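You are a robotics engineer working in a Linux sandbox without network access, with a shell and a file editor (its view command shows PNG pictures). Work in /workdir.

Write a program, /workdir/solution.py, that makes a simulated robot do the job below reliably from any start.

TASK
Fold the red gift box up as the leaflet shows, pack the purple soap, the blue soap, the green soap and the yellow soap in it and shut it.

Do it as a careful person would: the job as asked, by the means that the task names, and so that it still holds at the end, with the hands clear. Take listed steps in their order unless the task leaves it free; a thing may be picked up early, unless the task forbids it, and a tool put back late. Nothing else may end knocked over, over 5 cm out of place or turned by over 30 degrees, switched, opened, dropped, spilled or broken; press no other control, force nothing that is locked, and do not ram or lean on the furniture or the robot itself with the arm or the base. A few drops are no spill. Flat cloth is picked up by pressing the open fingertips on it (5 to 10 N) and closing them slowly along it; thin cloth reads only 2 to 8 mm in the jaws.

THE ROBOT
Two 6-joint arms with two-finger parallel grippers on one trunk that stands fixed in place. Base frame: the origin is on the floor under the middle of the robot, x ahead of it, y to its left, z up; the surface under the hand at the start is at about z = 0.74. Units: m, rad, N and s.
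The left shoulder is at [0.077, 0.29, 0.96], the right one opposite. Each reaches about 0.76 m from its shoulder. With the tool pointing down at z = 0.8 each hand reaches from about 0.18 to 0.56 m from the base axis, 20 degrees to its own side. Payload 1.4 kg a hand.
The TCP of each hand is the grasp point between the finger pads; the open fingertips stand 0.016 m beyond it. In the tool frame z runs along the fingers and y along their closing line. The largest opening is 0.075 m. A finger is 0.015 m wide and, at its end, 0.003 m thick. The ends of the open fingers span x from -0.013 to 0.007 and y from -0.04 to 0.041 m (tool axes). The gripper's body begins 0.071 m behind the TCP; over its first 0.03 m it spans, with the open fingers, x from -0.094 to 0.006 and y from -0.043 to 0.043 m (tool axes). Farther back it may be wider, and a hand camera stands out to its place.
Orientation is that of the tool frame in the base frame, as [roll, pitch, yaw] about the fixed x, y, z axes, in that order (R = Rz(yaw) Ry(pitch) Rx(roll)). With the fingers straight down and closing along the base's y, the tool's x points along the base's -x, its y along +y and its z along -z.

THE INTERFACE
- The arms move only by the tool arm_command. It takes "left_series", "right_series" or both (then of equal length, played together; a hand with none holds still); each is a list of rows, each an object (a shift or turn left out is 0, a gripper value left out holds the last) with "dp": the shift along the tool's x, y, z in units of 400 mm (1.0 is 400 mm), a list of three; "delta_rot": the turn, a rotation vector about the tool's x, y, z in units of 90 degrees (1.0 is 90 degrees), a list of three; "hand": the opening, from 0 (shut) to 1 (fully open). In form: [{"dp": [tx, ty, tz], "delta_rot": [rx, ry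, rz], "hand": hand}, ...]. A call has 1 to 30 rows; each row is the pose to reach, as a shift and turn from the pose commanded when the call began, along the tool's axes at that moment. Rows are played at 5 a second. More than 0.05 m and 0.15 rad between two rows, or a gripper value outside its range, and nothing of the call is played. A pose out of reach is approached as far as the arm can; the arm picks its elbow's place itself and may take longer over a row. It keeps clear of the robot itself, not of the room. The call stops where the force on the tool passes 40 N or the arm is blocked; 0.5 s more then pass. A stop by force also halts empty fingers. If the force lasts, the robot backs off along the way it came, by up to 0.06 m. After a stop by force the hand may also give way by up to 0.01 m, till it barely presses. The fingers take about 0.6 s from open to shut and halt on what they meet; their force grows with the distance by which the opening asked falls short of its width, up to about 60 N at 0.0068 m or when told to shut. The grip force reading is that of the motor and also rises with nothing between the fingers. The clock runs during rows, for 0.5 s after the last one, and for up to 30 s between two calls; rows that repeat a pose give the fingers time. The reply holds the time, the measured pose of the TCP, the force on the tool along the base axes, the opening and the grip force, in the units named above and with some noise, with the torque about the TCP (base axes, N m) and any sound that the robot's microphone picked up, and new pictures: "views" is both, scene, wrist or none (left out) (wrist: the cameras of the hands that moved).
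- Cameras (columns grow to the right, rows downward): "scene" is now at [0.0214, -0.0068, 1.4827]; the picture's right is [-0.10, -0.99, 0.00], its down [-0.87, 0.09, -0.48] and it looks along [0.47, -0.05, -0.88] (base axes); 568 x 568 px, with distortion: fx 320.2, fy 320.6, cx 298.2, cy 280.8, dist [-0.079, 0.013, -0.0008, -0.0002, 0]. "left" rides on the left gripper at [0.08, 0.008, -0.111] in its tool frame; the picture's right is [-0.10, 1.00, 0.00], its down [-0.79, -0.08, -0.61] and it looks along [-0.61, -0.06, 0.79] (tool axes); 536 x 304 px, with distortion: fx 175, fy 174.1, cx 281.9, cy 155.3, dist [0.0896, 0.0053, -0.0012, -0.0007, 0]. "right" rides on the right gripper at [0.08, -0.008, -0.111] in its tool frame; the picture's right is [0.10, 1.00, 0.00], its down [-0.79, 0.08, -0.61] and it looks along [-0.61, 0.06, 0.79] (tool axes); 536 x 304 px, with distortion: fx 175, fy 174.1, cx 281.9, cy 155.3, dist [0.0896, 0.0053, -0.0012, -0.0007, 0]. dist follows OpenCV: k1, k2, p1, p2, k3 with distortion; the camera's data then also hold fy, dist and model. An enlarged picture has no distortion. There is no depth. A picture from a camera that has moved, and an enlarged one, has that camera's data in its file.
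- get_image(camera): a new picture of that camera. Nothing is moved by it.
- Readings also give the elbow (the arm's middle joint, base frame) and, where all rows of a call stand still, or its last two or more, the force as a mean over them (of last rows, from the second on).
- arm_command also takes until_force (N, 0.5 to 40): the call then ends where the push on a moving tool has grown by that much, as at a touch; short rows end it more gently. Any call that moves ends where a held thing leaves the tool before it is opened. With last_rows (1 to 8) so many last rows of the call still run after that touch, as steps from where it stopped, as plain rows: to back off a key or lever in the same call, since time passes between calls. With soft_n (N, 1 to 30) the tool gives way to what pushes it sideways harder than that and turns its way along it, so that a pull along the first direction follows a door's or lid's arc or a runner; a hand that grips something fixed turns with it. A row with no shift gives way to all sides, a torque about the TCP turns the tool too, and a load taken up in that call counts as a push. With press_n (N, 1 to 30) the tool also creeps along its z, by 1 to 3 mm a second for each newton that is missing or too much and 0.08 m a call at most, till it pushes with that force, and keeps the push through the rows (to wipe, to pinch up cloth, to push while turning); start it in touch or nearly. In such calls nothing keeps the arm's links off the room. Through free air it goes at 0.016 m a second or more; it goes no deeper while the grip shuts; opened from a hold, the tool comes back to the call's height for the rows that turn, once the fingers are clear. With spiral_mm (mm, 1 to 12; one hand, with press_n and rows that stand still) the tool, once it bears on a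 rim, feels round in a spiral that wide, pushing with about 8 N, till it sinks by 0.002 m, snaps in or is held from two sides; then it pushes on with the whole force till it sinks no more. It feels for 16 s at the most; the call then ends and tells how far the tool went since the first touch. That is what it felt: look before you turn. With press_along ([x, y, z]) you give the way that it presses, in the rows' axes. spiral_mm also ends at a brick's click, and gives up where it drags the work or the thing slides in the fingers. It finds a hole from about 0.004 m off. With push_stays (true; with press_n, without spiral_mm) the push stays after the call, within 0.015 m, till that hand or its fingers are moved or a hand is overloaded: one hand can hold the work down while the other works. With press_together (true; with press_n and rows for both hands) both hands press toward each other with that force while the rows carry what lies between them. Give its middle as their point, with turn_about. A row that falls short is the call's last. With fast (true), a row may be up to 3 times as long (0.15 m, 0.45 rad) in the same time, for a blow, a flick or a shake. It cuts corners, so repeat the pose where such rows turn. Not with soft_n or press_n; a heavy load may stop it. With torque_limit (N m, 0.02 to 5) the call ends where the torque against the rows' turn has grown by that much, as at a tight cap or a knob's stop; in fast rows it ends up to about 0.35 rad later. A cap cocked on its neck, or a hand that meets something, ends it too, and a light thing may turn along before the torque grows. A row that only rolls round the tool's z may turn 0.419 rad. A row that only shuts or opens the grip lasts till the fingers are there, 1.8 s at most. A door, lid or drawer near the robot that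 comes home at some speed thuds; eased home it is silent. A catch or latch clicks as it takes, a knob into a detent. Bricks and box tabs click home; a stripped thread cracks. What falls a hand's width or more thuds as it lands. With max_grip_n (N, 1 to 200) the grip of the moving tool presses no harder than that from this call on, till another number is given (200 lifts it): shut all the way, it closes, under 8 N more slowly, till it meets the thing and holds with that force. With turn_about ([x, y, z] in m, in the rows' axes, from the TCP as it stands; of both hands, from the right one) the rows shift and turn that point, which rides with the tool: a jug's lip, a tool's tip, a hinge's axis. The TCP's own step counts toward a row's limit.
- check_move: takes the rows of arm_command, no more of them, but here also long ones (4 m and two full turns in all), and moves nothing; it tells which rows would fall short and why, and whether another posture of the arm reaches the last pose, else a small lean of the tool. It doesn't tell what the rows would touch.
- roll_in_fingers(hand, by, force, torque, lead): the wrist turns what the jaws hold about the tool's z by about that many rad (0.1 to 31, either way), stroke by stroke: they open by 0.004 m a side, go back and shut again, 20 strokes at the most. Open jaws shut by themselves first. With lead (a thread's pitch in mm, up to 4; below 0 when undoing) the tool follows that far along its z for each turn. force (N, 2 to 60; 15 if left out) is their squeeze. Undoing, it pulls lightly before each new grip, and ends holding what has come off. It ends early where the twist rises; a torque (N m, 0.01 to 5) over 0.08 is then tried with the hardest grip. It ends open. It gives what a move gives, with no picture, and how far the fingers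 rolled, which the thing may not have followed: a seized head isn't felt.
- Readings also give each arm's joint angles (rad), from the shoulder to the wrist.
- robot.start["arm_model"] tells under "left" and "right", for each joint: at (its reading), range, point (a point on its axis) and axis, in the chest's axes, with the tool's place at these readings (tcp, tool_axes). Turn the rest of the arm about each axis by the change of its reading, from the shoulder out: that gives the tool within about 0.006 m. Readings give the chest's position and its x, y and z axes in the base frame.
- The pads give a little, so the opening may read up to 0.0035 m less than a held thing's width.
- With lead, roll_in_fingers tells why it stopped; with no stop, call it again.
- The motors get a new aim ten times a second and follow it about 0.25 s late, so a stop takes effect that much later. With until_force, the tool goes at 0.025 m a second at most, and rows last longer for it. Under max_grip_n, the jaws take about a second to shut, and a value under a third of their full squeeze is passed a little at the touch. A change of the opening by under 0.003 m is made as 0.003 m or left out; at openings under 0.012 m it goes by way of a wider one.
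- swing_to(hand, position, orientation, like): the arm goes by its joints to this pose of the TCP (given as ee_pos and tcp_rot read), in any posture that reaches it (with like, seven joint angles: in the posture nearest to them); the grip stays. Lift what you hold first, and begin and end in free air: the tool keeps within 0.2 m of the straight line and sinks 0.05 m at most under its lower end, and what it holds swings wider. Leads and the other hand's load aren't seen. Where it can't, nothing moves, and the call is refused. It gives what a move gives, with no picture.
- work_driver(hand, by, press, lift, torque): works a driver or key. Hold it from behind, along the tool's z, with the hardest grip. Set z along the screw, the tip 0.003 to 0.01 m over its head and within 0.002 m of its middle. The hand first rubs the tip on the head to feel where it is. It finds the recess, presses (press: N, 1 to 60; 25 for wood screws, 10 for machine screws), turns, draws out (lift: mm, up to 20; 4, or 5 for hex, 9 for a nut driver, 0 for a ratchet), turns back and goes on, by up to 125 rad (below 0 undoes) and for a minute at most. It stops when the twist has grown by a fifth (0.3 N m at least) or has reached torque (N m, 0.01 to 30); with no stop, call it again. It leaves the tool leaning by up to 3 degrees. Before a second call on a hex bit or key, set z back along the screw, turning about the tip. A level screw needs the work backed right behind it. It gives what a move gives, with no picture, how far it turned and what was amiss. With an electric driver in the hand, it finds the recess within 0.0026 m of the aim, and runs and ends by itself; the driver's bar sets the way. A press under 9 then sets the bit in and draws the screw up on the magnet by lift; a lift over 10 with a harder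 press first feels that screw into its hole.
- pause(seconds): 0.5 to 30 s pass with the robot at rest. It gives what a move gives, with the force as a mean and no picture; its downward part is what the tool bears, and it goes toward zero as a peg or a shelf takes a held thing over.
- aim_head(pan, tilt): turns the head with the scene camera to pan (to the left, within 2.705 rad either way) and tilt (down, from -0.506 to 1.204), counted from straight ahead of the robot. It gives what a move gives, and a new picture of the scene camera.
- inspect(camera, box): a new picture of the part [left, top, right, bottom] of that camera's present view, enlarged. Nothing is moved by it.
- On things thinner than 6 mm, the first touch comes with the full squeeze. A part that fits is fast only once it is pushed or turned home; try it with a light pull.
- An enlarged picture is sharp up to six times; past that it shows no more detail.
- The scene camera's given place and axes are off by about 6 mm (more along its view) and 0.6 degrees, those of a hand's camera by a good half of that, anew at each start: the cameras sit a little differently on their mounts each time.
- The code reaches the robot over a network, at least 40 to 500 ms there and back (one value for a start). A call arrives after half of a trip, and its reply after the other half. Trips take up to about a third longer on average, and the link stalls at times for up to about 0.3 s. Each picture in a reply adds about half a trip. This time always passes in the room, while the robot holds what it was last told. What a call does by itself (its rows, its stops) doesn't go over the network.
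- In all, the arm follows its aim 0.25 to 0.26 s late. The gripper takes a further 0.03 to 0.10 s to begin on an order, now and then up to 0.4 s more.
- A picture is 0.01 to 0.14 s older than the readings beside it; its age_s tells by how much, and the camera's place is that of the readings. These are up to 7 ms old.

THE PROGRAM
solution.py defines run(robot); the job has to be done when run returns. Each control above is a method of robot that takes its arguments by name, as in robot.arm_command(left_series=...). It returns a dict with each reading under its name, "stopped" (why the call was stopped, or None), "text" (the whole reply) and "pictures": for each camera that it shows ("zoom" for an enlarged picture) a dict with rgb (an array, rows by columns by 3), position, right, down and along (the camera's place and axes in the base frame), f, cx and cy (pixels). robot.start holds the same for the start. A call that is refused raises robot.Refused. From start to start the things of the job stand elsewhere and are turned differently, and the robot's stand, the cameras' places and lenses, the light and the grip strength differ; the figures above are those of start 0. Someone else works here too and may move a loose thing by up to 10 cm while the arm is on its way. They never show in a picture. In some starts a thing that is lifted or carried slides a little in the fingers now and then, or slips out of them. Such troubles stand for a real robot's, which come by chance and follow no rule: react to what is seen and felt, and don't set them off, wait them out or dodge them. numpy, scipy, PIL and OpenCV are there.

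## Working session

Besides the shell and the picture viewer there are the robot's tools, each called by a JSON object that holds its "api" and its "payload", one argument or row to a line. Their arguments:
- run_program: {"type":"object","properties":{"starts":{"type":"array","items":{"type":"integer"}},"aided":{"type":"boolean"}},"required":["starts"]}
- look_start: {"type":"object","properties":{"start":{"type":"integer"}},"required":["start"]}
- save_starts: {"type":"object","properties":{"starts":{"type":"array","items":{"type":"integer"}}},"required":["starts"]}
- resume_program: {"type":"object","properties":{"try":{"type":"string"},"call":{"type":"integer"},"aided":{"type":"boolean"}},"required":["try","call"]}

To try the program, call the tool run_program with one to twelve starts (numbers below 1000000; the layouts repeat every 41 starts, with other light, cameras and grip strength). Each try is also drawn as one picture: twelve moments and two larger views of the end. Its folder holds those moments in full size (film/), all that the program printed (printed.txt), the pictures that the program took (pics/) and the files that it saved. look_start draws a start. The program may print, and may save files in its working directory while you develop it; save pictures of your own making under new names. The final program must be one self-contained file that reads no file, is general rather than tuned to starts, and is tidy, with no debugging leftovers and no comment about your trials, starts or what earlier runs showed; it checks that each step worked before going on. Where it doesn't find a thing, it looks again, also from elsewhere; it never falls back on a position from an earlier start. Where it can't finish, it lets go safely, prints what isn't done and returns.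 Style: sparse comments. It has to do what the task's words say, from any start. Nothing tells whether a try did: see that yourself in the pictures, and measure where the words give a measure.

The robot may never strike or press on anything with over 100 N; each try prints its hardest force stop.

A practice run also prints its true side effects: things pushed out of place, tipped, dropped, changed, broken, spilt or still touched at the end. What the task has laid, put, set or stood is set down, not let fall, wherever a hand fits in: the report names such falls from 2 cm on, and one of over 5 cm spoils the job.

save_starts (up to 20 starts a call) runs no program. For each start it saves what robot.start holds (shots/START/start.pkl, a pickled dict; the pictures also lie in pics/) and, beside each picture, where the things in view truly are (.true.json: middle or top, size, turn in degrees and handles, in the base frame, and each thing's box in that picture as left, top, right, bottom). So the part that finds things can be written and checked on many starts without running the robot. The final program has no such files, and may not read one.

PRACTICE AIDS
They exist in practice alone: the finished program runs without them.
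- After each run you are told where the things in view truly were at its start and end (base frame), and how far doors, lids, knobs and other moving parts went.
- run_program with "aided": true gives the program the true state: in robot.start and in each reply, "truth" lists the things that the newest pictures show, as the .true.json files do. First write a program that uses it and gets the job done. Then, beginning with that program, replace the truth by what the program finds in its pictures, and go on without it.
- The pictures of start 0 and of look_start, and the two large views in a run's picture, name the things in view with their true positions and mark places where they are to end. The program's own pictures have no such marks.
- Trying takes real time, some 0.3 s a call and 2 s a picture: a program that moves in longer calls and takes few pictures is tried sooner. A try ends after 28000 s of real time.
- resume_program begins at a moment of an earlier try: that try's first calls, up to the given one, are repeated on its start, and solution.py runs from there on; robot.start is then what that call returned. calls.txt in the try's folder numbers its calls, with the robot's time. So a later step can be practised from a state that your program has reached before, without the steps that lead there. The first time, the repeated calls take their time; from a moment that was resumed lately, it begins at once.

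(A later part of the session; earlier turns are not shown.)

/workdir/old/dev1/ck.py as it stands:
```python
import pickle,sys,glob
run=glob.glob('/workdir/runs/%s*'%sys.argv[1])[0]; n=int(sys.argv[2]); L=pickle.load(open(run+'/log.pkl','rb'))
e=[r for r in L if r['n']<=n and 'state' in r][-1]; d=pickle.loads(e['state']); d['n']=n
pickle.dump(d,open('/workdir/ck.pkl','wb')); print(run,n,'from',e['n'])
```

```bash
cd /workdir; cat src/c_box.py src/d_room.py; cat dev/ed.py
```

```text
# The blank in mm: x to its right side, y to the lid. Each panel has a parent, the middle of its crease,
# the way from there to its free edge, and an outline.
def mirrored(half):
    return half + [(-x, y) for x, y in half[::-1]]


PANELS = {
    "base": (None, (0, 0), (1, 0), mirrored([(91.5, -86.5), (91.5, 86.5)])),
    "front": ("base", (0, -86.5), (0, -1), mirrored([(91.5, -86.5), (91.5, -134.6)])),
    "rim": ("front", (0, -134.6), (0, -1), mirrored([(88.5, -134.6), (88.5, -141.4)])),
    "inner": ("rim", (0, -141.4), (0, -1),
              mirrored([(88.5, -141.4), (85.5, -186), (68, -186), (66, -189), (34, -189), (32, -186)])),
    "back": ("base", (0, 86.5), (0, 1), mirrored([(91.5, 86.5), (91.5, 134.5)])),
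    "lid": ("back", (0, 134.5), (0, 1), mirrored([(87, 134.5), (87, 297.7)])),
    "flap": ("lid", (0, 297.7), (0, 1), mirrored([(82, 297.7), (71, 336.5)]))}
for _mark, _s in (("+", 1), ("-", -1)):
    for _name, _parent, _crease, _way, _outline in (
            ("side", "base", (91.5, 0), (1, 0), [(91.5, -83.2), (139.7, -83.2), (139.7, 83.2), (91.5, 83.2)]),
            ("front ear", "side" + _mark, (116, -83.2), (0, -1),
             [(94.5, -83.2), (94.5, -141.7), (128, -141.7), (138, -121.5), (138, -83.2)]),
            ("back ear", "side" + _mark, (116, 83.2), (0, 1),
             [(94.5, 83.2), (94.5, 139.7), (128, 139.7), (138, 119.5), (138, 83.2)]),
            ("wing", "lid", (87, 216), (1, 0),
             [(87, 143), (96, 145.5), (106, 152), (116, 165), (127, 184), (127, 276), (87, 290)])):
        PANELS[_name + _mark] = (_parent, (_s * _crease[0], _crease[1]), (_s * _way[0], _way[1]),
                                 [(_s * x, y) for x, y in _outline])
HALF_CARD = 1.5 * MM
FLAT, OUTLINE, EXTENT = {}, {}, {}
for _name, (_parent, _crease, _way, _outline) in PANELS.items():
    FLAT[_name] = pose(MM * np.r_[_crease, 0], frame(UP, np.r_[_way, 0.0]))
    _P = apply(inv(FLAT[_name]), MM * np.c_[_outline, np.zeros(len(_outline))])
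    OUTLINE[_name] = _P if np.cross(_P, np.roll(_P, -1, 0))[:, 2].sum() > 0 else _P[::-1]
    EXTENT[_name] = pose((_P.max(0) + _P.min(0)) / 2), (_P.max(0) - _P.min(0)) / 2 + HALF_CARD * UP
CREASES = [name for name in PANELS if name != "base"]
JOINT = {name: inv(FLAT[PANELS[name][0]]) @ FLAT[name] for name in CREASES}


def hinge(degrees):
    c, s = np.cos(degrees * DEG), np.sin(degrees * DEG)
    return np.array([[c, 0, -s, 0], [0, 1, 0, 0], [s, 0, c, 0], [0, 0, 0, 1]])


def lying(x, y, yaw):
    return pose([x, y, TABLE + HALF_CARD], turn([0, 0, yaw]))


HOME = lying(0, 0, 0)


class Box:
    """The base's pose and each crease's angle in degrees."""

    def __init__(self, T, angles=None):
        self.T = T
        self.angles = dict(angles or dict.fromkeys(CREASES, 0.0))

    def but(self, angles=(), T=None):
        return Box(self.T if T is None else T, {**self.angles, **dict(angles)})

    @cached_property
    def frames(self):
        F = {"base": self.T}
        for name in CREASES:
            F[name] = F[PANELS[name][0]] @ JOINT[name] @ hinge(self.angles[name])
        return F

    def point(self, x, y, z):
        return apply(self.T, MM * np.array([x, y, z - 1.5]))

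    def blocks(self, without=()):
        return [(F @ EXTENT[name][0], EXTENT[name][1]) for name, F in self.frames.items() if name not in without]

    def corners(self):
        return np.concatenate([apply(F, OUTLINE[name]) for name, F in self.frames.items()])

    def footprint(self):
        """Points all over the card, where it is near the table."""
        P = np.concatenate([apply(T, every(*(np.linspace(-h, h, int(h / 0.008) + 2) for h in half[:2]), (0,)).T)
                            for T, half in self.blocks()])
        return P[P[:, 2] < TABLE + 0.06]

    @property
    def place(self):
        """The move along the table that takes a box from HOME to here."""
        return self.T @ inv(HOME)

    @property
    def yaw(self):
        return np.arctan2(self.T[1, 0], self.T[0, 0])


SOAP = MM * np.array([68, 44, 21])
TOP = pose([0, 0, TABLE - 0.1]), np.array([2, 2, 0.1])
PLATE = pose([0.054, 0, 0.815]), np.array([0.114, 0.41, 0.042])
MOUNTS = [(pose([0.06, y, 0.9]), np.array([0.05, 0.05, 0.06])) for y in (-0.3, 0.3)]
ROBOT_BLOCKS = [PLATE, (pose([0, 0, 0.8]), np.array([0.045, 0.045, 0.75]))] + MOUNTS


def distances(P, blocks):
    """Signed distance of each point to the nearest block."""
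    points = P.reshape(-1, 3).T
    near = np.ones(points.shape[1])
    for T, half in blocks:
        x, y, z = np.abs(T[:3, :3].T @ points - (T[:3, 3] @ T[:3, :3])[:, None]) - half[:, None]
        outside = np.sqrt(np.maximum(x, 0) ** 2 + np.maximum(y, 0) ** 2 + np.maximum(z, 0) ** 2)
        near = np.minimum(near, outside + np.minimum(np.maximum(np.maximum(x, y), z), 0))
    return near.reshape(P.shape[:-1])


def apart(P, radii, Q, others):
    d = dot(P, P)[..., None] + dot(Q, Q)[..., None, :] - 2 * P @ np.swapaxes(Q, -1, -2)
    return (np.sqrt(np.maximum(d, 0)) - radii[:, None] - others).min((-1, -2))


def off_things(P, blocks, touching):
    """Room between a hand or arm and these blocks. With touching, the fingertips may meet them."""
    spare = distances(P, blocks) - RADII[:P.shape[-2]]
    spare[..., N_FINGERS:] -= 0.006
    if touching:
        spare[..., ENDS] = 1
    return spare.min(-1)


def off_itself(P):
    body = (distances(P[..., :-4, :], ROBOT_BLOCKS) - RADII[:-4] - 0.006).min(-1)
    return np.minimum(body, apart(P[..., :N_HAND, :], RADII[:N_HAND], P[..., -7:, :], RADII[-7:]) - 0.005)


def off_arm(P, other):
    return apart(P, RADII, other, RADII) - 0.008


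class Room:
    """What the arms have to keep clear of. The edge's x axis points onto the table."""

    def __init__(self):
        self.edge, self.deep, self.ends = None, None, None
        self.fixtures, self.leaflet = [], []
        self.soaps = {}

    def depth(self, P):
        """How far these points are from falling off the table."""
        x, y, _ = np.moveaxis(apply(inv(self.edge), P), -1, 0)
        return np.minimum.reduce([x, self.deep - x, y - self.ends[0], self.ends[1] - y])

    def soap_blocks(self, without=()):
        return [(T, SOAP / 2) for name, T in self.soaps.items() if name not in without]

    def off_fixtures(self, P):
        return (distances(P, self.fixtures) - RADII - 0.015).min(-1)

    def clearance(self, P, box=None, others=(), without=(), touching=False):
        things = [TOP] + (box.blocks(without) if box else []) + self.soap_blocks(without)
        return np.minimum.reduce([off_things(P, things, touching), self.off_fixtures(P), off_itself(P)]
                                 + [off_arm(P, other) for other in others])


def find_way(start, goal, spare, margin, rng):
    """A list of postures from start to goal between which nothing is in the way, or None."""
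    ends, weights = np.array([start, goal]), np.array([1, 1, 0.7, 0.6, 0.5, 0.3])
    tight = spare(ends) - 0.001

    def free(a, b):
        q = np.linspace(a, b, int(np.abs((b - a) * weights).max() / 0.02) + 2)
        needed = (tight + 3 * margin * np.abs((q[:, None] - ends) * weights).max(-1)).min(1)
        return (spare(q) > np.minimum(margin, needed)).all()

    low = np.maximum(np.minimum(start, goal) - 0.7, LOW + 0.1)
    high = np.minimum(np.maximum(start, goal) + 0.7, HIGH - 0.1)
    low[2], low[4], high[4] = max(low[2], 0.6), max(low[4], 0.35), min(high[4], 2.8)
    if free(start, goal):
        return [start, goal]
    trees = [[[start]], [[goal]]]
    for attempt in range(500):
        mine, theirs = trees[attempt % 2], trees[1 - attempt % 2]
        aim = rng.uniform(low, high)
        way = min(mine, key=lambda w: np.linalg.norm(w[-1] - aim))
        aim = way[-1] + (aim - way[-1]) * min(1, rng.uniform(0.2, 0.8) / np.linalg.norm(aim - way[-1]))
        if not free(way[-1], aim):
            continue
        mine.append(way + [aim])
        back = min(theirs, key=lambda w: np.linalg.norm(w[-1] - aim))
        if free(aim, back[-1]):
            way = (way + [aim] + back[::-1])[::-1 if attempt % 2 else 1]
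            short = way[:1]
            while len(way) > 1:
                way = way[next(i for i in range(len(way) - 1, 0, -1) if i == 1 or free(way[0], way[i])):]
                short.append(way[0])
            return short
    return None


def poses_along(arm, way, step):
    path = []
    for a, b in zip(way, way[1:]):
        poses = arm.at(np.linspace(a, b, 80))
        last = poses[0]
        for this, following in zip(poses, poses[1:]):
            d = gap(last, following)
            if np.linalg.norm(d[:3]) > step or np.linalg.norm(d[3:]) > 0.14:
                path.append(this)
                last = this
        path.append(poses[-1])
    return path
import re,sys
def sub(path,old,new,count=1):
    s=open(path).read()
    assert s.count(old)>=1,(path,old[:80])
    assert count==0 or s.count(old)==count,(path,s.count(old),old[:80])
    open(path,'w').write(s.replace(old,new))
def cut(path,start,end,new):
    s=open(path).read(); i=s.index(start); j=s.index(end,i+1) if end else len(s)
    open(path,'w').write(s[:i]+new+s[j:])
```

```bash
cd /workdir; cat src/f_see.py
```

```text
def rim_pieces(step=0.012):
    """Short pieces of the panels' outlines: the panel, both ends in its axes, and whether the card is cut there."""
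    pieces = []
    for i, name in enumerate(PANELS):
        creases = [JOINT[other] for other in CREASES if PANELS[other][0] == name] + [np.eye(4)] * (name != "base")
        for a, b in zip(OUTLINE[name], np.roll(OUTLINE[name], -1, 0)):
            cut = all(np.abs(apply(inv(J), [a, b])[:, 0]).max() > 1e-4 for J in creases)
            P = np.linspace(a, b, int(np.linalg.norm(b - a) / step) + 2)
            pieces += [(i, ends, cut) for ends in zip(P, P[1:])]
    return (np.array(v) for v in zip(*pieces))


RIM_PANEL, RIM_ENDS, RIM_CUT = rim_pieces()
RIM_FACES = RIM_ENDS[:, [0, 1, 1, 0]] + HALF_CARD * np.outer([1, 1, -1, -1], UP)
RIM_OUT = np.cross(unit(RIM_ENDS[:, 1] - RIM_ENDS[:, 0]), UP)
SLOTS = MM * np.array([[(s * x, y, 1.5) for x, y in ((32, -81.5), (68, -81.5), (68, -77.5), (32, -77.5))] for s in (1, -1)])
MIDDLES, HALVES = (np.array(v) for v in zip(*[(T[:3, 3], half) for T, half in EXTENT.values()]))


def rim_faces(F):
    return RIM_FACES @ np.swapaxes(F[RIM_PANEL, :3, :3], 1, 2) + F[RIM_PANEL, None, :3, 3]


def rim_of(box):
    return rim_faces(np.array(list(box.frames.values()))).mean(1)


def drawn(view, box, T=None):
    """Where a camera should see red: on the card's faces, but not on its cut edges."""
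    T = view.T if T is None else T
    F, eye = np.array(list(box.frames.values())), T[:3, 3]
    faces = np.r_[rim_faces(F), apply(box.T, SLOTS)]
    pixels, canvas = view.project(faces, T), view.canvas()
    eyes = ((eye - F[:, :3, 3])[:, None] @ F[:, :3, :3])[:, 0]
    facing = dot(eyes[RIM_PANEL] - RIM_ENDS[:, 0], RIM_OUT) > 0
    for i, above in enumerate(eyes[:, 2] > 0):
        fill(canvas, pixels[None, :-2][:, RIM_PANEL == i, 0 if above else 3], 255)
    fill(canvas, pixels[:-2][facing & ~RIM_CUT], 255)
    bare = np.r_[facing & RIM_CUT, True, True]
    spots = (faces[bare].mean(1) - F[:, None, :3, 3]) @ F[:, :3, :3]
    rays = eyes[:, None] - spots
    share = -spots[..., 2:] / (rays[..., 2:] + 1e-9)
    covers = (share[..., 0] > 1e-4) & (np.abs(spots + share * rays - MIDDLES[:, None]) < HALVES[:, None]).all(-1)
    fill(canvas, pixels[bare][~covers.any(0)], 70)
    return canvas


def coarse(image, scale):
    small = cv2.resize(image, None, fx=1 / scale, fy=1 / scale, interpolation=cv2.INTER_AREA)
    return cv2.GaussianBlur(np.float32(small), (5, 5), 0.8).ravel()


class Match:
    """Compares drawings with what some views show."""

    def __init__(self, views, shown):
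        self.views = views
        self.shown = [np.uint8(255 * image * view.free) for view, image in zip(views, shown)]

    def look(self, drawings, scale):
        return np.concatenate([coarse(image * view.free, scale) for view, image in zip(self.views, drawings)]) / 255

    def costs(self, candidates, scale):
        shown = self.look(self.shown, scale)
        return np.array([((self.look(drawings, scale) - shown) ** 2).sum() * scale ** 2 for drawings in candidates])

    def drawings(self, box):
        return [drawn(view, box) for view in self.views]

    def best(self, boxes):
        return boxes[np.argmin(self.costs(map(self.drawings, boxes), 4))]

    def fit(self, draw, spread, step, scales, x=None):
        """The numbers for which the drawings match best. A step is what moves them by about a pixel."""
        x = np.zeros(len(spread)) if x is None else x
        for scale in scales:
            shown, drawings = self.look(self.shown, scale), draw(x)
            J = [self.look(draw(x + d), scale) - self.look(draw(x - d), scale) for d in np.diag(step) * scale / 2]
            fatter = self.look([cv2.morphologyEx(d, cv2.MORPH_GRADIENT, np.ones((3, 3))) for d in drawings], scale)
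            J = np.r_[J * (spread / step / scale)[:, None], fatter[None] / 3]
            solve = np.linalg.solve(J @ J.T + np.eye(len(J)) / scale, np.c_[J, np.eye(len(J)) / scale])
            for _ in range(2):
                x = x - (solve @ np.r_[self.look(drawings, scale) - shown, x / spread, 0])[:-1] * spread
                drawings = draw(x)
        return x

    def misfit(self, drawings):
        """The share of the drawings' outlines along which the views show something else."""
        wrong = length = 0
        for view, shown, image in zip(self.views, self.shown, drawings):
            inside = np.uint8(image > 127)
            line = cv2.morphologyEx(inside, cv2.MORPH_GRADIENT, np.ones((2, 2))) * cv2.erode(view.free, np.ones((7, 7))) > 0
            unlike = cv2.morphologyEx(inside ^ np.uint8(shown > 127), cv2.MORPH_OPEN, np.ones((3, 3)))
            wrong, length = wrong + cv2.dilate(unlike, np.ones((5, 5)))[line].sum(), length + line.sum()
        return (wrong + 30) / (length + 30)


def red_in(*views):
    return Match(views, [view.red for view in views])


def slid(T, x):
    return nudged(T, np.r_[x[:2], 0, 0, 0, x[2]])


def fit_box(match, box, loose, scales):
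    """Refines the base's pose and the angles, each as freely as loose says."""
    def changed(x):
        angles = {name: max(box.angles[name] + turn, -60 * ("ear" in name)) for name, turn in zip(loose, x[3:])}
        return box.but(angles, slid(box.T, x))

    spread = np.r_[0.03, 0.03, 0.2, list(loose.values())]
    step = np.r_[MM, MM, 0.005, [{"back": 0.4, "lid": 0.5, "front": 0.8}.get(name, 1.5) for name in loose]]
    return changed(match.fit(lambda x: match.drawings(changed(x)), spread, step, scales))


def edges_seen(view, box, T):
    """Points on the flat blank's outline, the way across it in the picture, and where the red ends along that."""
    faces = rim_faces(np.array(list(box.frames.values())))[RIM_CUT]
    P = np.concatenate([faces[:, 0] + share * (faces[:, 1] - faces[:, 0]) for share in (0.25, 0.5, 0.75)])
    pixels = view.project(P, T)
    along = unit(view.project(P + 0.05 * np.tile(faces[:, 1] - faces[:, 0], (3, 1)), T) - pixels + 1e-9)
    across = along[:, ::-1] * [-1, 1]
    lines = np.float32(pixels[:, None] + across[:, None] * np.arange(-4.5, 4.6, 0.5)[:, None])
    red, free = (cv2.remap(np.float32(image), lines, None, cv2.INTER_LINEAR) for image in (view.red, view.free))
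    good = (free.min(1) > 0.9) & (red[:, :3].min(1) > 0.7) & (red[:, -3:].max(1) < 0.3)
    return P[good], across[good], (dot(pixels, across) + (red > 0.5).sum(1) / 4 + red.sum(1) / 4 - 4.75)[good]


def fit_camera(view, box, shift, swing, scales):
    """The camera's true pose, found from the flat blank in its picture, and how uncertain its place is."""
    middle = view.T[:3, 3] + 0.8 * (view.T[2, 3] - TABLE) * view.T[:3, 2]
    spread = np.repeat([shift, swing], 3)

    def moved(x):
        return shifted(nudged(view.T, x), (turn(x[3:]) - np.eye(3)) @ (view.T[:3, 3] - middle))

    def misfit(x):
        return np.r_[(dot(view.project(P, moved(x)), across) - ends) / 0.3, x / spread]

    x = red_in(view).fit(lambda x: [drawn(view, box, moved(x))], spread, np.repeat([MM, 0.008], 3), scales)
    for _ in range(4):
        P, across, ends = edges_seen(view, box, moved(x))
        fit = least_squares(misfit, x, loss="cauchy", x_scale=spread)
        x = fit.x
    inliers = np.abs(fit.fun) < 2
    J = approx_fprime(x, misfit, 1e-6)[inliers | (np.arange(len(inliers)) >= len(P))]
    return moved(x), np.sqrt(np.trace(np.linalg.inv(J.T @ J)[:3, :3])) / inliers.mean() ** 4


GRID = 0.005
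PLAN = np.stack(np.meshgrid(np.arange(-0.3, 1.1, GRID), np.arange(-1, 1, GRID), [TABLE], indexing="ij"), -1)[:, :, 0]


def search_box(view, box, turns):
    """Where on the table the box, turned by one of these angles, covers most red."""
    shown, best = view.at(2 * view.red - 1, PLAN), (-np.inf, None)
    patch = np.stack(np.meshgrid(*[np.arange(-72, 73) * GRID] * 2, [-HALF_CARD], indexing="ij"), -1)[:, :, 0] + box.T[:3, 3]
    for angle in turns:
        turned = box.but(T=slid(box.T, [0, 0, angle]))
        shadow = np.zeros(patch.shape[:2], np.uint8)
        for block in turned.blocks():
            fill_hull(shadow, (view.on_plane(view.project(block_points(*block)), TABLE) - patch[0, 0])[:, 1::-1] / GRID, 1)
        score = cv2.filter2D(shown, -1, np.float32(shadow), borderType=cv2.BORDER_CONSTANT)
        if score.max() > best[0]:
            best = (score.max(), pose(PLAN.reshape(-1, 3)[np.argmax(score)] + HALF_CARD * UP, turned.T[:3, :3]))
    return box.but(T=best[1])


def search_angles(match, box, names):
    """The few likeliest sets of angles for these panels."""
    step = (3, 6, 11)[len(names) - 1]
    grid = every(*[np.arange(-51 * ("ear" in name), 112 if "ear" in name or "wing" in name else 100, step)
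                   for name in names]).T
    if "rim" in names:
        # Unless it is latched, the rolled wall springs well back.
        grid = grid[(grid[:, 0] > 70) | ((grid[:, 1] < 60) & (grid[:, 2] < 80))]
    boxes = [box] + [box.but(zip(names, angles)) for angles in grid]
    costs = match.costs(map(match.drawings, boxes), 4)
    costs[1:] += 0.3 * np.abs(grid - [box.angles[name] for name in names]).sum(1)
    return [boxes[k] for k in np.argsort(costs)[:len(names)]]


CHAINS = ("front", "rim", "inner"), ("back", "lid")


def fit_angles(match, box, earlier):
    groups = [next((chain for chain in CHAINS if name in chain), (name,)) for name in earlier]
    groups = sorted(set(groups), key=groups.index)
    for group in groups * min(len(groups), 2):
        box = match.best([fit_box(match, X, dict.fromkeys(group, 8), (8, 4)) for X in search_angles(match, box, group)])
    loose = {name: 5 if name in earlier else 2 for name in CREASES if name in earlier or box.angles[name]}
    return fit_box(match, box, loose, (4, 2, 2))


def find_box(view, box, earlier):
    """The box as the view shows it, and how badly that fits. Some panels may still stand as they did earlier."""
    match = red_in(view)
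    box = match.best([box.but(earlier), box])
    moved = match.best([fit_box(match, X, {}, (16, 8, 4)) for X in (box, search_box(view, box, np.arange(-4, 5) * 0.1))])
    unsure = earlier and np.abs(gap(box.T, moved.T) * [1, 1, 0, 0, 0, 0.2]).max() > 0.004
    box = match.best([fit_angles(match, X, earlier) for X in ([moved, box] if unsure else [moved])])
    # The rim is too narrow for its own angle to show.
    both = box.angles["rim"] + box.angles["inner"]
    rim = np.interp(both, [0, 30, 70, 115, 180], [0, 9, 24, 50, 86])
    return box.but({"rim": rim, "inner": both - rim}), match.misfit(match.drawings(box))


def wood_in(view, box):
    """Where the view shows the table's top, which has the colour that is seen around the blank."""
    blank = cv2.dilate(drawn(view, box), np.ones((5, 5))) > 0
    around = (cv2.dilate(np.uint8(blank), np.ones((41, 41))) > 0) & ~blank & (view.free > 0) & (view.tints[..., 1] > 0.08)
    tint, light = np.median(view.tints[around], 0), view.rgb[..., 0] / np.median(view.rgb[around, 0])
    share = view.tints @ tint / (tint @ tint)
    like = (np.abs(share - 1.3) < 0.75) & (np.linalg.norm(view.tints - share[..., None] * tint, axis=-1) < 0.1) & (light > 0.4)
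    like = cv2.morphologyEx(np.uint8(like & ~blank) * view.free, cv2.MORPH_OPEN, np.ones((3, 3)))
    count, parts = cv2.connectedComponents(like)
    near = [k for k in range(1, count) if (around & (parts == k)).sum() > 30]
    far = [k for k in range(1, count) if (parts == k).sum() > 300 and np.median(light[parts == k]) > 0.8]
    rim = (cv2.erode(like, np.ones((3, 3))) < like) & (cv2.erode(view.free * ~blank, np.ones((5, 5))) > 0)
    return np.isin(parts, near), np.isin(parts, near + far), rim


def find_table(view, box, room):
    """Notes the table's front edge and its size. Returns where the view shows its top."""
    near, wood, rim = wood_in(view, box)
    P, everywhere, rim = (view.on_plane(np.argwhere(mask)[:, ::-1], TABLE) for mask in (near, wood, rim & wood))

    def straightness(R):
        return sum((np.unique(np.floor(rim @ way / 0.005 + phase), return_counts=True)[1] ** 2).sum()
                   for way in R.T[:2] for phase in (0, 0.5))

    R = max(turn(np.arange(0, 90, 0.25)[:, None] * DEG * UP), key=straightness)
    R = min((R @ turn(k * np.pi / 2 * UP) for k in range(4)), key=lambda R: np.ptp(everywhere @ R[:, 0]) - 0.01 * (box.T[:3, 3] @ R[:, 0]))
    front, back = np.percentile(P @ R[:, 0], [0.05, 99.95])
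    along = (everywhere @ R)[np.abs(everywhere @ R[:, 0] - (front + back) / 2) < (back - front) / 2, 1]
    room.edge, room.deep, room.ends = pose(R[:, 0] * (front + 0.003) + TABLE * UP, R), back - front, (along.min(), along.max())
    return wood


def leaflet_block(foot, thickness):
    return foot @ pose(R=turn(34 * DEG * EY)) @ pose([thickness / 2, 0, 0.165]), np.array([thickness / 2, 0.21, 0.165])


def find_leaflet(view, box, room, wood):
    """The middle of the leaflet's foot, from the gap that it leaves in the table's top."""
    view.free *= (view.shape(apply(room.edge, every((0.1, room.deep - 0.01), room.ends, (0,)).T)) > 0) & (drawn(view, box) == 0)
    match = Match([view], [~wood])

    def draw(foot):
        return [view.shape(block_points(*leaflet_block(foot, 0.004)))]

    feet = room.edge @ pose(every(np.arange(0.2, room.deep - 0.08, 0.02), np.arange(*room.ends, 0.03), (0,)).T)
    foot = feet[np.argmin(match.costs(map(draw, feet), 4))]
    return slid(foot, match.fit(lambda x: draw(slid(foot, x)), np.array([0.03, 0.03, 0.03]), np.array([0.003, 0.003, 0.01]), (4, 2, 1)))


def level(T, height):
    return pose(np.r_[T[:2, 3], height + SOAP[2] / 2], frame(UP, T[:3, 0]))


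def in_tray(box, T):
    return np.abs(apply(inv(box.T), T[:3, 3])[:2]).max() < 0.085


def find_soap(view, name, box, room, about=None):
    """Where the view shows this soap lying flat, and how badly that fits."""
    shown = cv2.morphologyEx(np.uint8(view.coloured(name)) * view.free, cv2.MORPH_OPEN, np.ones((2, 2)))
    pixels = np.argwhere(shown)[:, ::-1]
    P = view.on_plane(pixels, TABLE + 0.8 * SOAP[2]) if len(pixels) else np.zeros((0, 3))
    likely = room.depth(P) > 0.012 if about is None else np.linalg.norm(P - about, axis=1) < 0.06
    area = likely * (np.linalg.norm(P - view.T[:3, 3], axis=1) / view.f[0]) ** 2
    if area.sum() < 0.15 * SOAP[0] * SOAP[1]:
        return None, np.inf
    middle = max(P[likely][spaced(likely.sum(), 40)], key=lambda p: area[np.linalg.norm(P - p, axis=1) < 0.04].sum())
    # Specks on the card's cut edges may look yellow.
    part = cv2.connectedComponents(shown)[1][shown > 0]
    near = (np.linalg.norm(P - middle, axis=1) < 0.075) & (np.bincount(part, area)[part] > 40 * MM ** 2)
    if not near.any():
        return None, np.inf
    shown[:] = 0
    fill_hull(shown, pixels[near], 1)
    middle = pose((P[near].min(0) + P[near].max(0)) / 2)
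    match = Match([view.toward(middle[:3, 3], box)], [shown])

    def draw(T):
        return [view.shape(block_points(T, SOAP / 2 - 0.7 * MM))]

    options = [slid(level(middle, TABLE + 2 * HALF_CARD * in_tray(box, middle)), [0, 0, k * np.pi / 12]) for k in range(12)]
    size = np.sqrt(shown.sum() / 250)
    scales = [2 ** max(0, round(np.log2(size * k))) for k in (1.5, 0.75, 0.4)]
    fits = [slid(T, match.fit(lambda x: draw(slid(T, x)), np.array([0.03, 0.03, 0.5]), np.array([0.003, 0.003, 0.1]) / size, scales))
            for T in np.array(options)[np.argsort(match.costs(map(draw, options), scales[0]))[:3]]]
    costs = match.costs(map(draw, fits), scales[-1])
    return fits[np.argmin(costs)], costs.min() / shown.sum()
```

```bash
cd /workdir; cat dev/dry.py dev/ck.py dev/x_sync.py mk.py
```

```text
# kinematic dry run of the whole program: python dev/dry.py STARTS...
exec(open('/workdir/dev/fake.py').read())
import time,traceback
short=lambda n:n.replace('front ear','fe').replace('back ear','be')
class Bot:
    class Refused(Exception): pass
    def __init__(s,n): s.start=start(n); s.r={k:v for k,v in s.start.items() if k!='pictures'}; s.rows=0; s.calls=0
    def arm_command(s,**k):
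        r=dict(s.r,stopped=None,text="click" if k.get("max_grip_n")==200 else "",heard=""); s.calls+=1
        for h in SIDE:
            S=k.get(h+'_series')
            if not S: continue
            assert 1<=len(S)<=30
            T0=pose(r[h+'_ee_pos'],Rotation.from_euler('xyz',r[h+'_tcp_rot']).as_matrix()); last=T0
            for row in S:
                T=T0@pose(np.array(row['dp'])*0.4,turn(np.array(row['delta_rot'])*np.pi/2)); d=gap(last,T); last=T
                assert np.linalg.norm(d[:3])<=0.05 and np.linalg.norm(d[3:])<=0.15,d
                if leeway(joints(h,T@TIP))<-4: OUT.append('REACH!')
            r[h+'_ee_pos']=T[:3,3]; r[h+'_tcp_rot']=Rotation.from_matrix(T[:3,:3]).as_euler('xyz'); w=S[-1]['hand']*JAWS; r[h+'_opening']=0.044 if abs(w-SHUT_ON_SOAP)<1e-6 and CARRY else w
        s.rows+=len(k.get('left_series') or k['right_series']); s.r=r; return r
CARRY=False; OUT=[]
def survey(rig):
    f=fake(N); rig.room=f.room; rig.box=f.box; rig.scene=view_of(rig,"scene",rig.robot.start["pictures"]["scene"]); rig.stand_aside()
def calibrate(rig,hand): pass
HUES=range(4)
def see_box(rig,names=()): rig.stand_aside()
def see_soaps(rig): pass
def box_still_there(rig): return True
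def soap_offset(rig,name,hand): return np.eye(4)
def edge_xy(rig,p): return '%.0f,%.0f'%tuple((apply(inv(rig.room.edge),p)[:2]-[0,apply(inv(rig.room.edge),LAY[N%41]['T'][:3,3])[1]])*1e3)
def wrap_(name,f):
    old=globals()[name]
    def g(*a,**k):
        global CARRY
        OUT.append(f(*a,**k)); CARRY=name=='carry'; return old(*a,**k)
    globals()[name]=g
import os; V=os.environ.get('V')
wrap_('perform',lambda rig,job,h,a,b:(short(list(job.after)[0])+h[0].upper()) if V else 'shut' if 'flap' in job.after and 'lid' in job.after else job.moving[0][0])
wrap_('tow_box',lambda rig,g:'tow[%s]'%edge_xy(rig,g[:3,3]) if V else 'T'); wrap_('drag_box',lambda rig,g:'drag[%s]'%edge_xy(rig,g[:3,3]))
wrap_('carry',lambda rig,n,h,f,w,l,g:'%s%d%s%s'%('PK' if in_tray(rig.box,g) else 'p',n,h[0].upper(),'' if in_tray(rig.box,g) or not V else '(%s)'%edge_xy(rig,g[:3,3])))
wrap_('plan_places',lambda rig,j,f=0:'' if f else 'REPLAN')
wrap_('press',lambda rig,h,T,f,s=0,mu=0:'hook%s%.0f/%.0f'%(h[0].upper(),np.linalg.norm(s)*1e3,lean_of(T)) if mu else '')
Stroke.miss=lambda k,h=None:np.zeros(3); Stroke.bear=lambda k,h:0; Rig.where=lambda s,h:s.aim(h)
JOBS=nominal_jobs(); nominal_jobs=lambda:JOBS
_mk={}
for _n in list(MAKERS): MAKERS[_n]=lambda box,name,rng:JOBS[name]
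if __name__=='__main__':
  for N in map(int,sys.argv[1:]):
    OUT.clear(); t=time.time(); b=Bot(N); rig=Rig(b)
    try: do_the_job(rig); OUT.append('OK')
    except Failed as e: OUT.append('FAILED '+str(e))
    print(N,' '.join(filter(None,OUT)),'| %d %.0fs'%(b.calls,time.time()-t),flush=True)
    pickle.dump((rig.room,rig.box.T,rig.box.angles),open(f'/tmp/dry{N}.pkl','wb'))
# rig in the state of a checkpoint, on the dry robot
_n=__name__; __name__='x'; exec(open('/workdir/dev/dry.py').read()); __name__=_n
REAL={name: make for make, names in STAGES for name in names}
def from_ck(run,call=None):
    fs=glob.glob(f'/workdir/runs/{run}/ck*.pkl'); f=max(fs,key=lambda f:int(f.split('ck')[-1][:-4])) if call is None else f'/workdir/runs/{run}/ck{call}.pkl'
    global N; N=int(run.split('start')[1])%41
    d=pickle.load(open(f,'rb')); b=Bot(N); s=Rig(b)
    for h in SIDE: s.arm[h].__dict__.update(d['arm'][h])
    s.room.__dict__.update(d.pop('room')); s.box=Box(*d.pop('box')); d.pop('arm'); s.scene=View.__new__(View); s.scene.__dict__.update(d.pop('scene')); s.__dict__.update(d)
    for h in SIDE:
        T=s.asked[h]@inv(TIP); b.r[h+'_ee_pos']=T[:3,3]; b.r[h+'_tcp_rot']=Rotation.from_matrix(T[:3,:3]).as_euler('xyz')
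    s.reply=b.r; return s
def exy(s,T): return '%.0f,%.0f,%.0f'%(*(apply(inv(s.room.edge),T[:3,3])[:2]*1e3),wrap(np.arctan2(T[1,0],T[0,0])-np.arctan2(s.room.edge[1,0],s.room.edge[0,0])-np.pi)/DEG)
def lab(s):
    for hand in SIDE:
        s.play({hand: poses_along(s.arm[hand],[s.posture(hand),np.array([s.posture(hand)[0], -0.45, 1.8, 1.42, np.pi / 2, 0])],0.045)})
    h='left'; arm=s.arm[h]
    Q=[np.array(q) for q in ([0.2,-0.2,1.7,1.2,1.57,0],[-0.3,0.0,1.5,1.0,1.2,1.0],[0.5,-0.1,1.6,1.1,1.9,-1.0])]
    def tour(tag):
        for q in Q:
            s.play({h: poses_along(arm,[joints(h,s.asked[h]),q],0.045)})
            d=gap(s.asked[h],arm.read(s.reply)); print(tag,(d*1e3).round(1))
    tour('base')
    s.asked[h]=nudged(s.asked[h],[0.003,0,0,0.03,0.02,0.03]); tour('off')
    for k in range(2):
        r=s.reply; t=r['clock']
        rep=s.call('swing_to',hand=h,position=list(map(float,r[h+'_ee_pos'])),orientation=list(map(float,r[h+'_tcp_rot'])),like=list(map(float,r[h+'_joint angles'])))
        print([l for l in rep['text'].split('\n') if not l.startswith(('right_','chest','head'))], rep['clock']-t)
        s.asked[h]=arm.read(r); print('after',(gap(s.asked[h],arm.read(s.reply))*1e3).round(1)); tour('sync')
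MAIN=lab
# mk.py [aided] [EXTRA.py] [RUN:CALL]   -> solution.py with the dev harness
import sys,glob,base64,pickle,py_compile,numpy as np
A=sys.argv[1:]; src=''.join(open(f).read().rstrip()+'\n\n\n' for f in sorted(glob.glob('/workdir/src/[a-w]_*.py')))
if A==['final']: out=src.rstrip()+'\n'
else:
    ck=[a for a in A if ':' in a]; st=None
    if ck: st=[base64.b64encode(open(glob.glob('/workdir/runs/%s*/ck%s.pkl'%tuple(c.split(':')))[0],'rb').read()).decode() for c in ck]
    out=src+f'STATE={st!r}\n'+open('/workdir/dev/harness.py').read()
    for a in A:
        if a.endswith('.py'): out+=open(a).read()
open('/workdir/solution.py','w').write(out); py_compile.compile('/workdir/solution.py',doraise=True); print(len(out.split('\n')),'lines')
```

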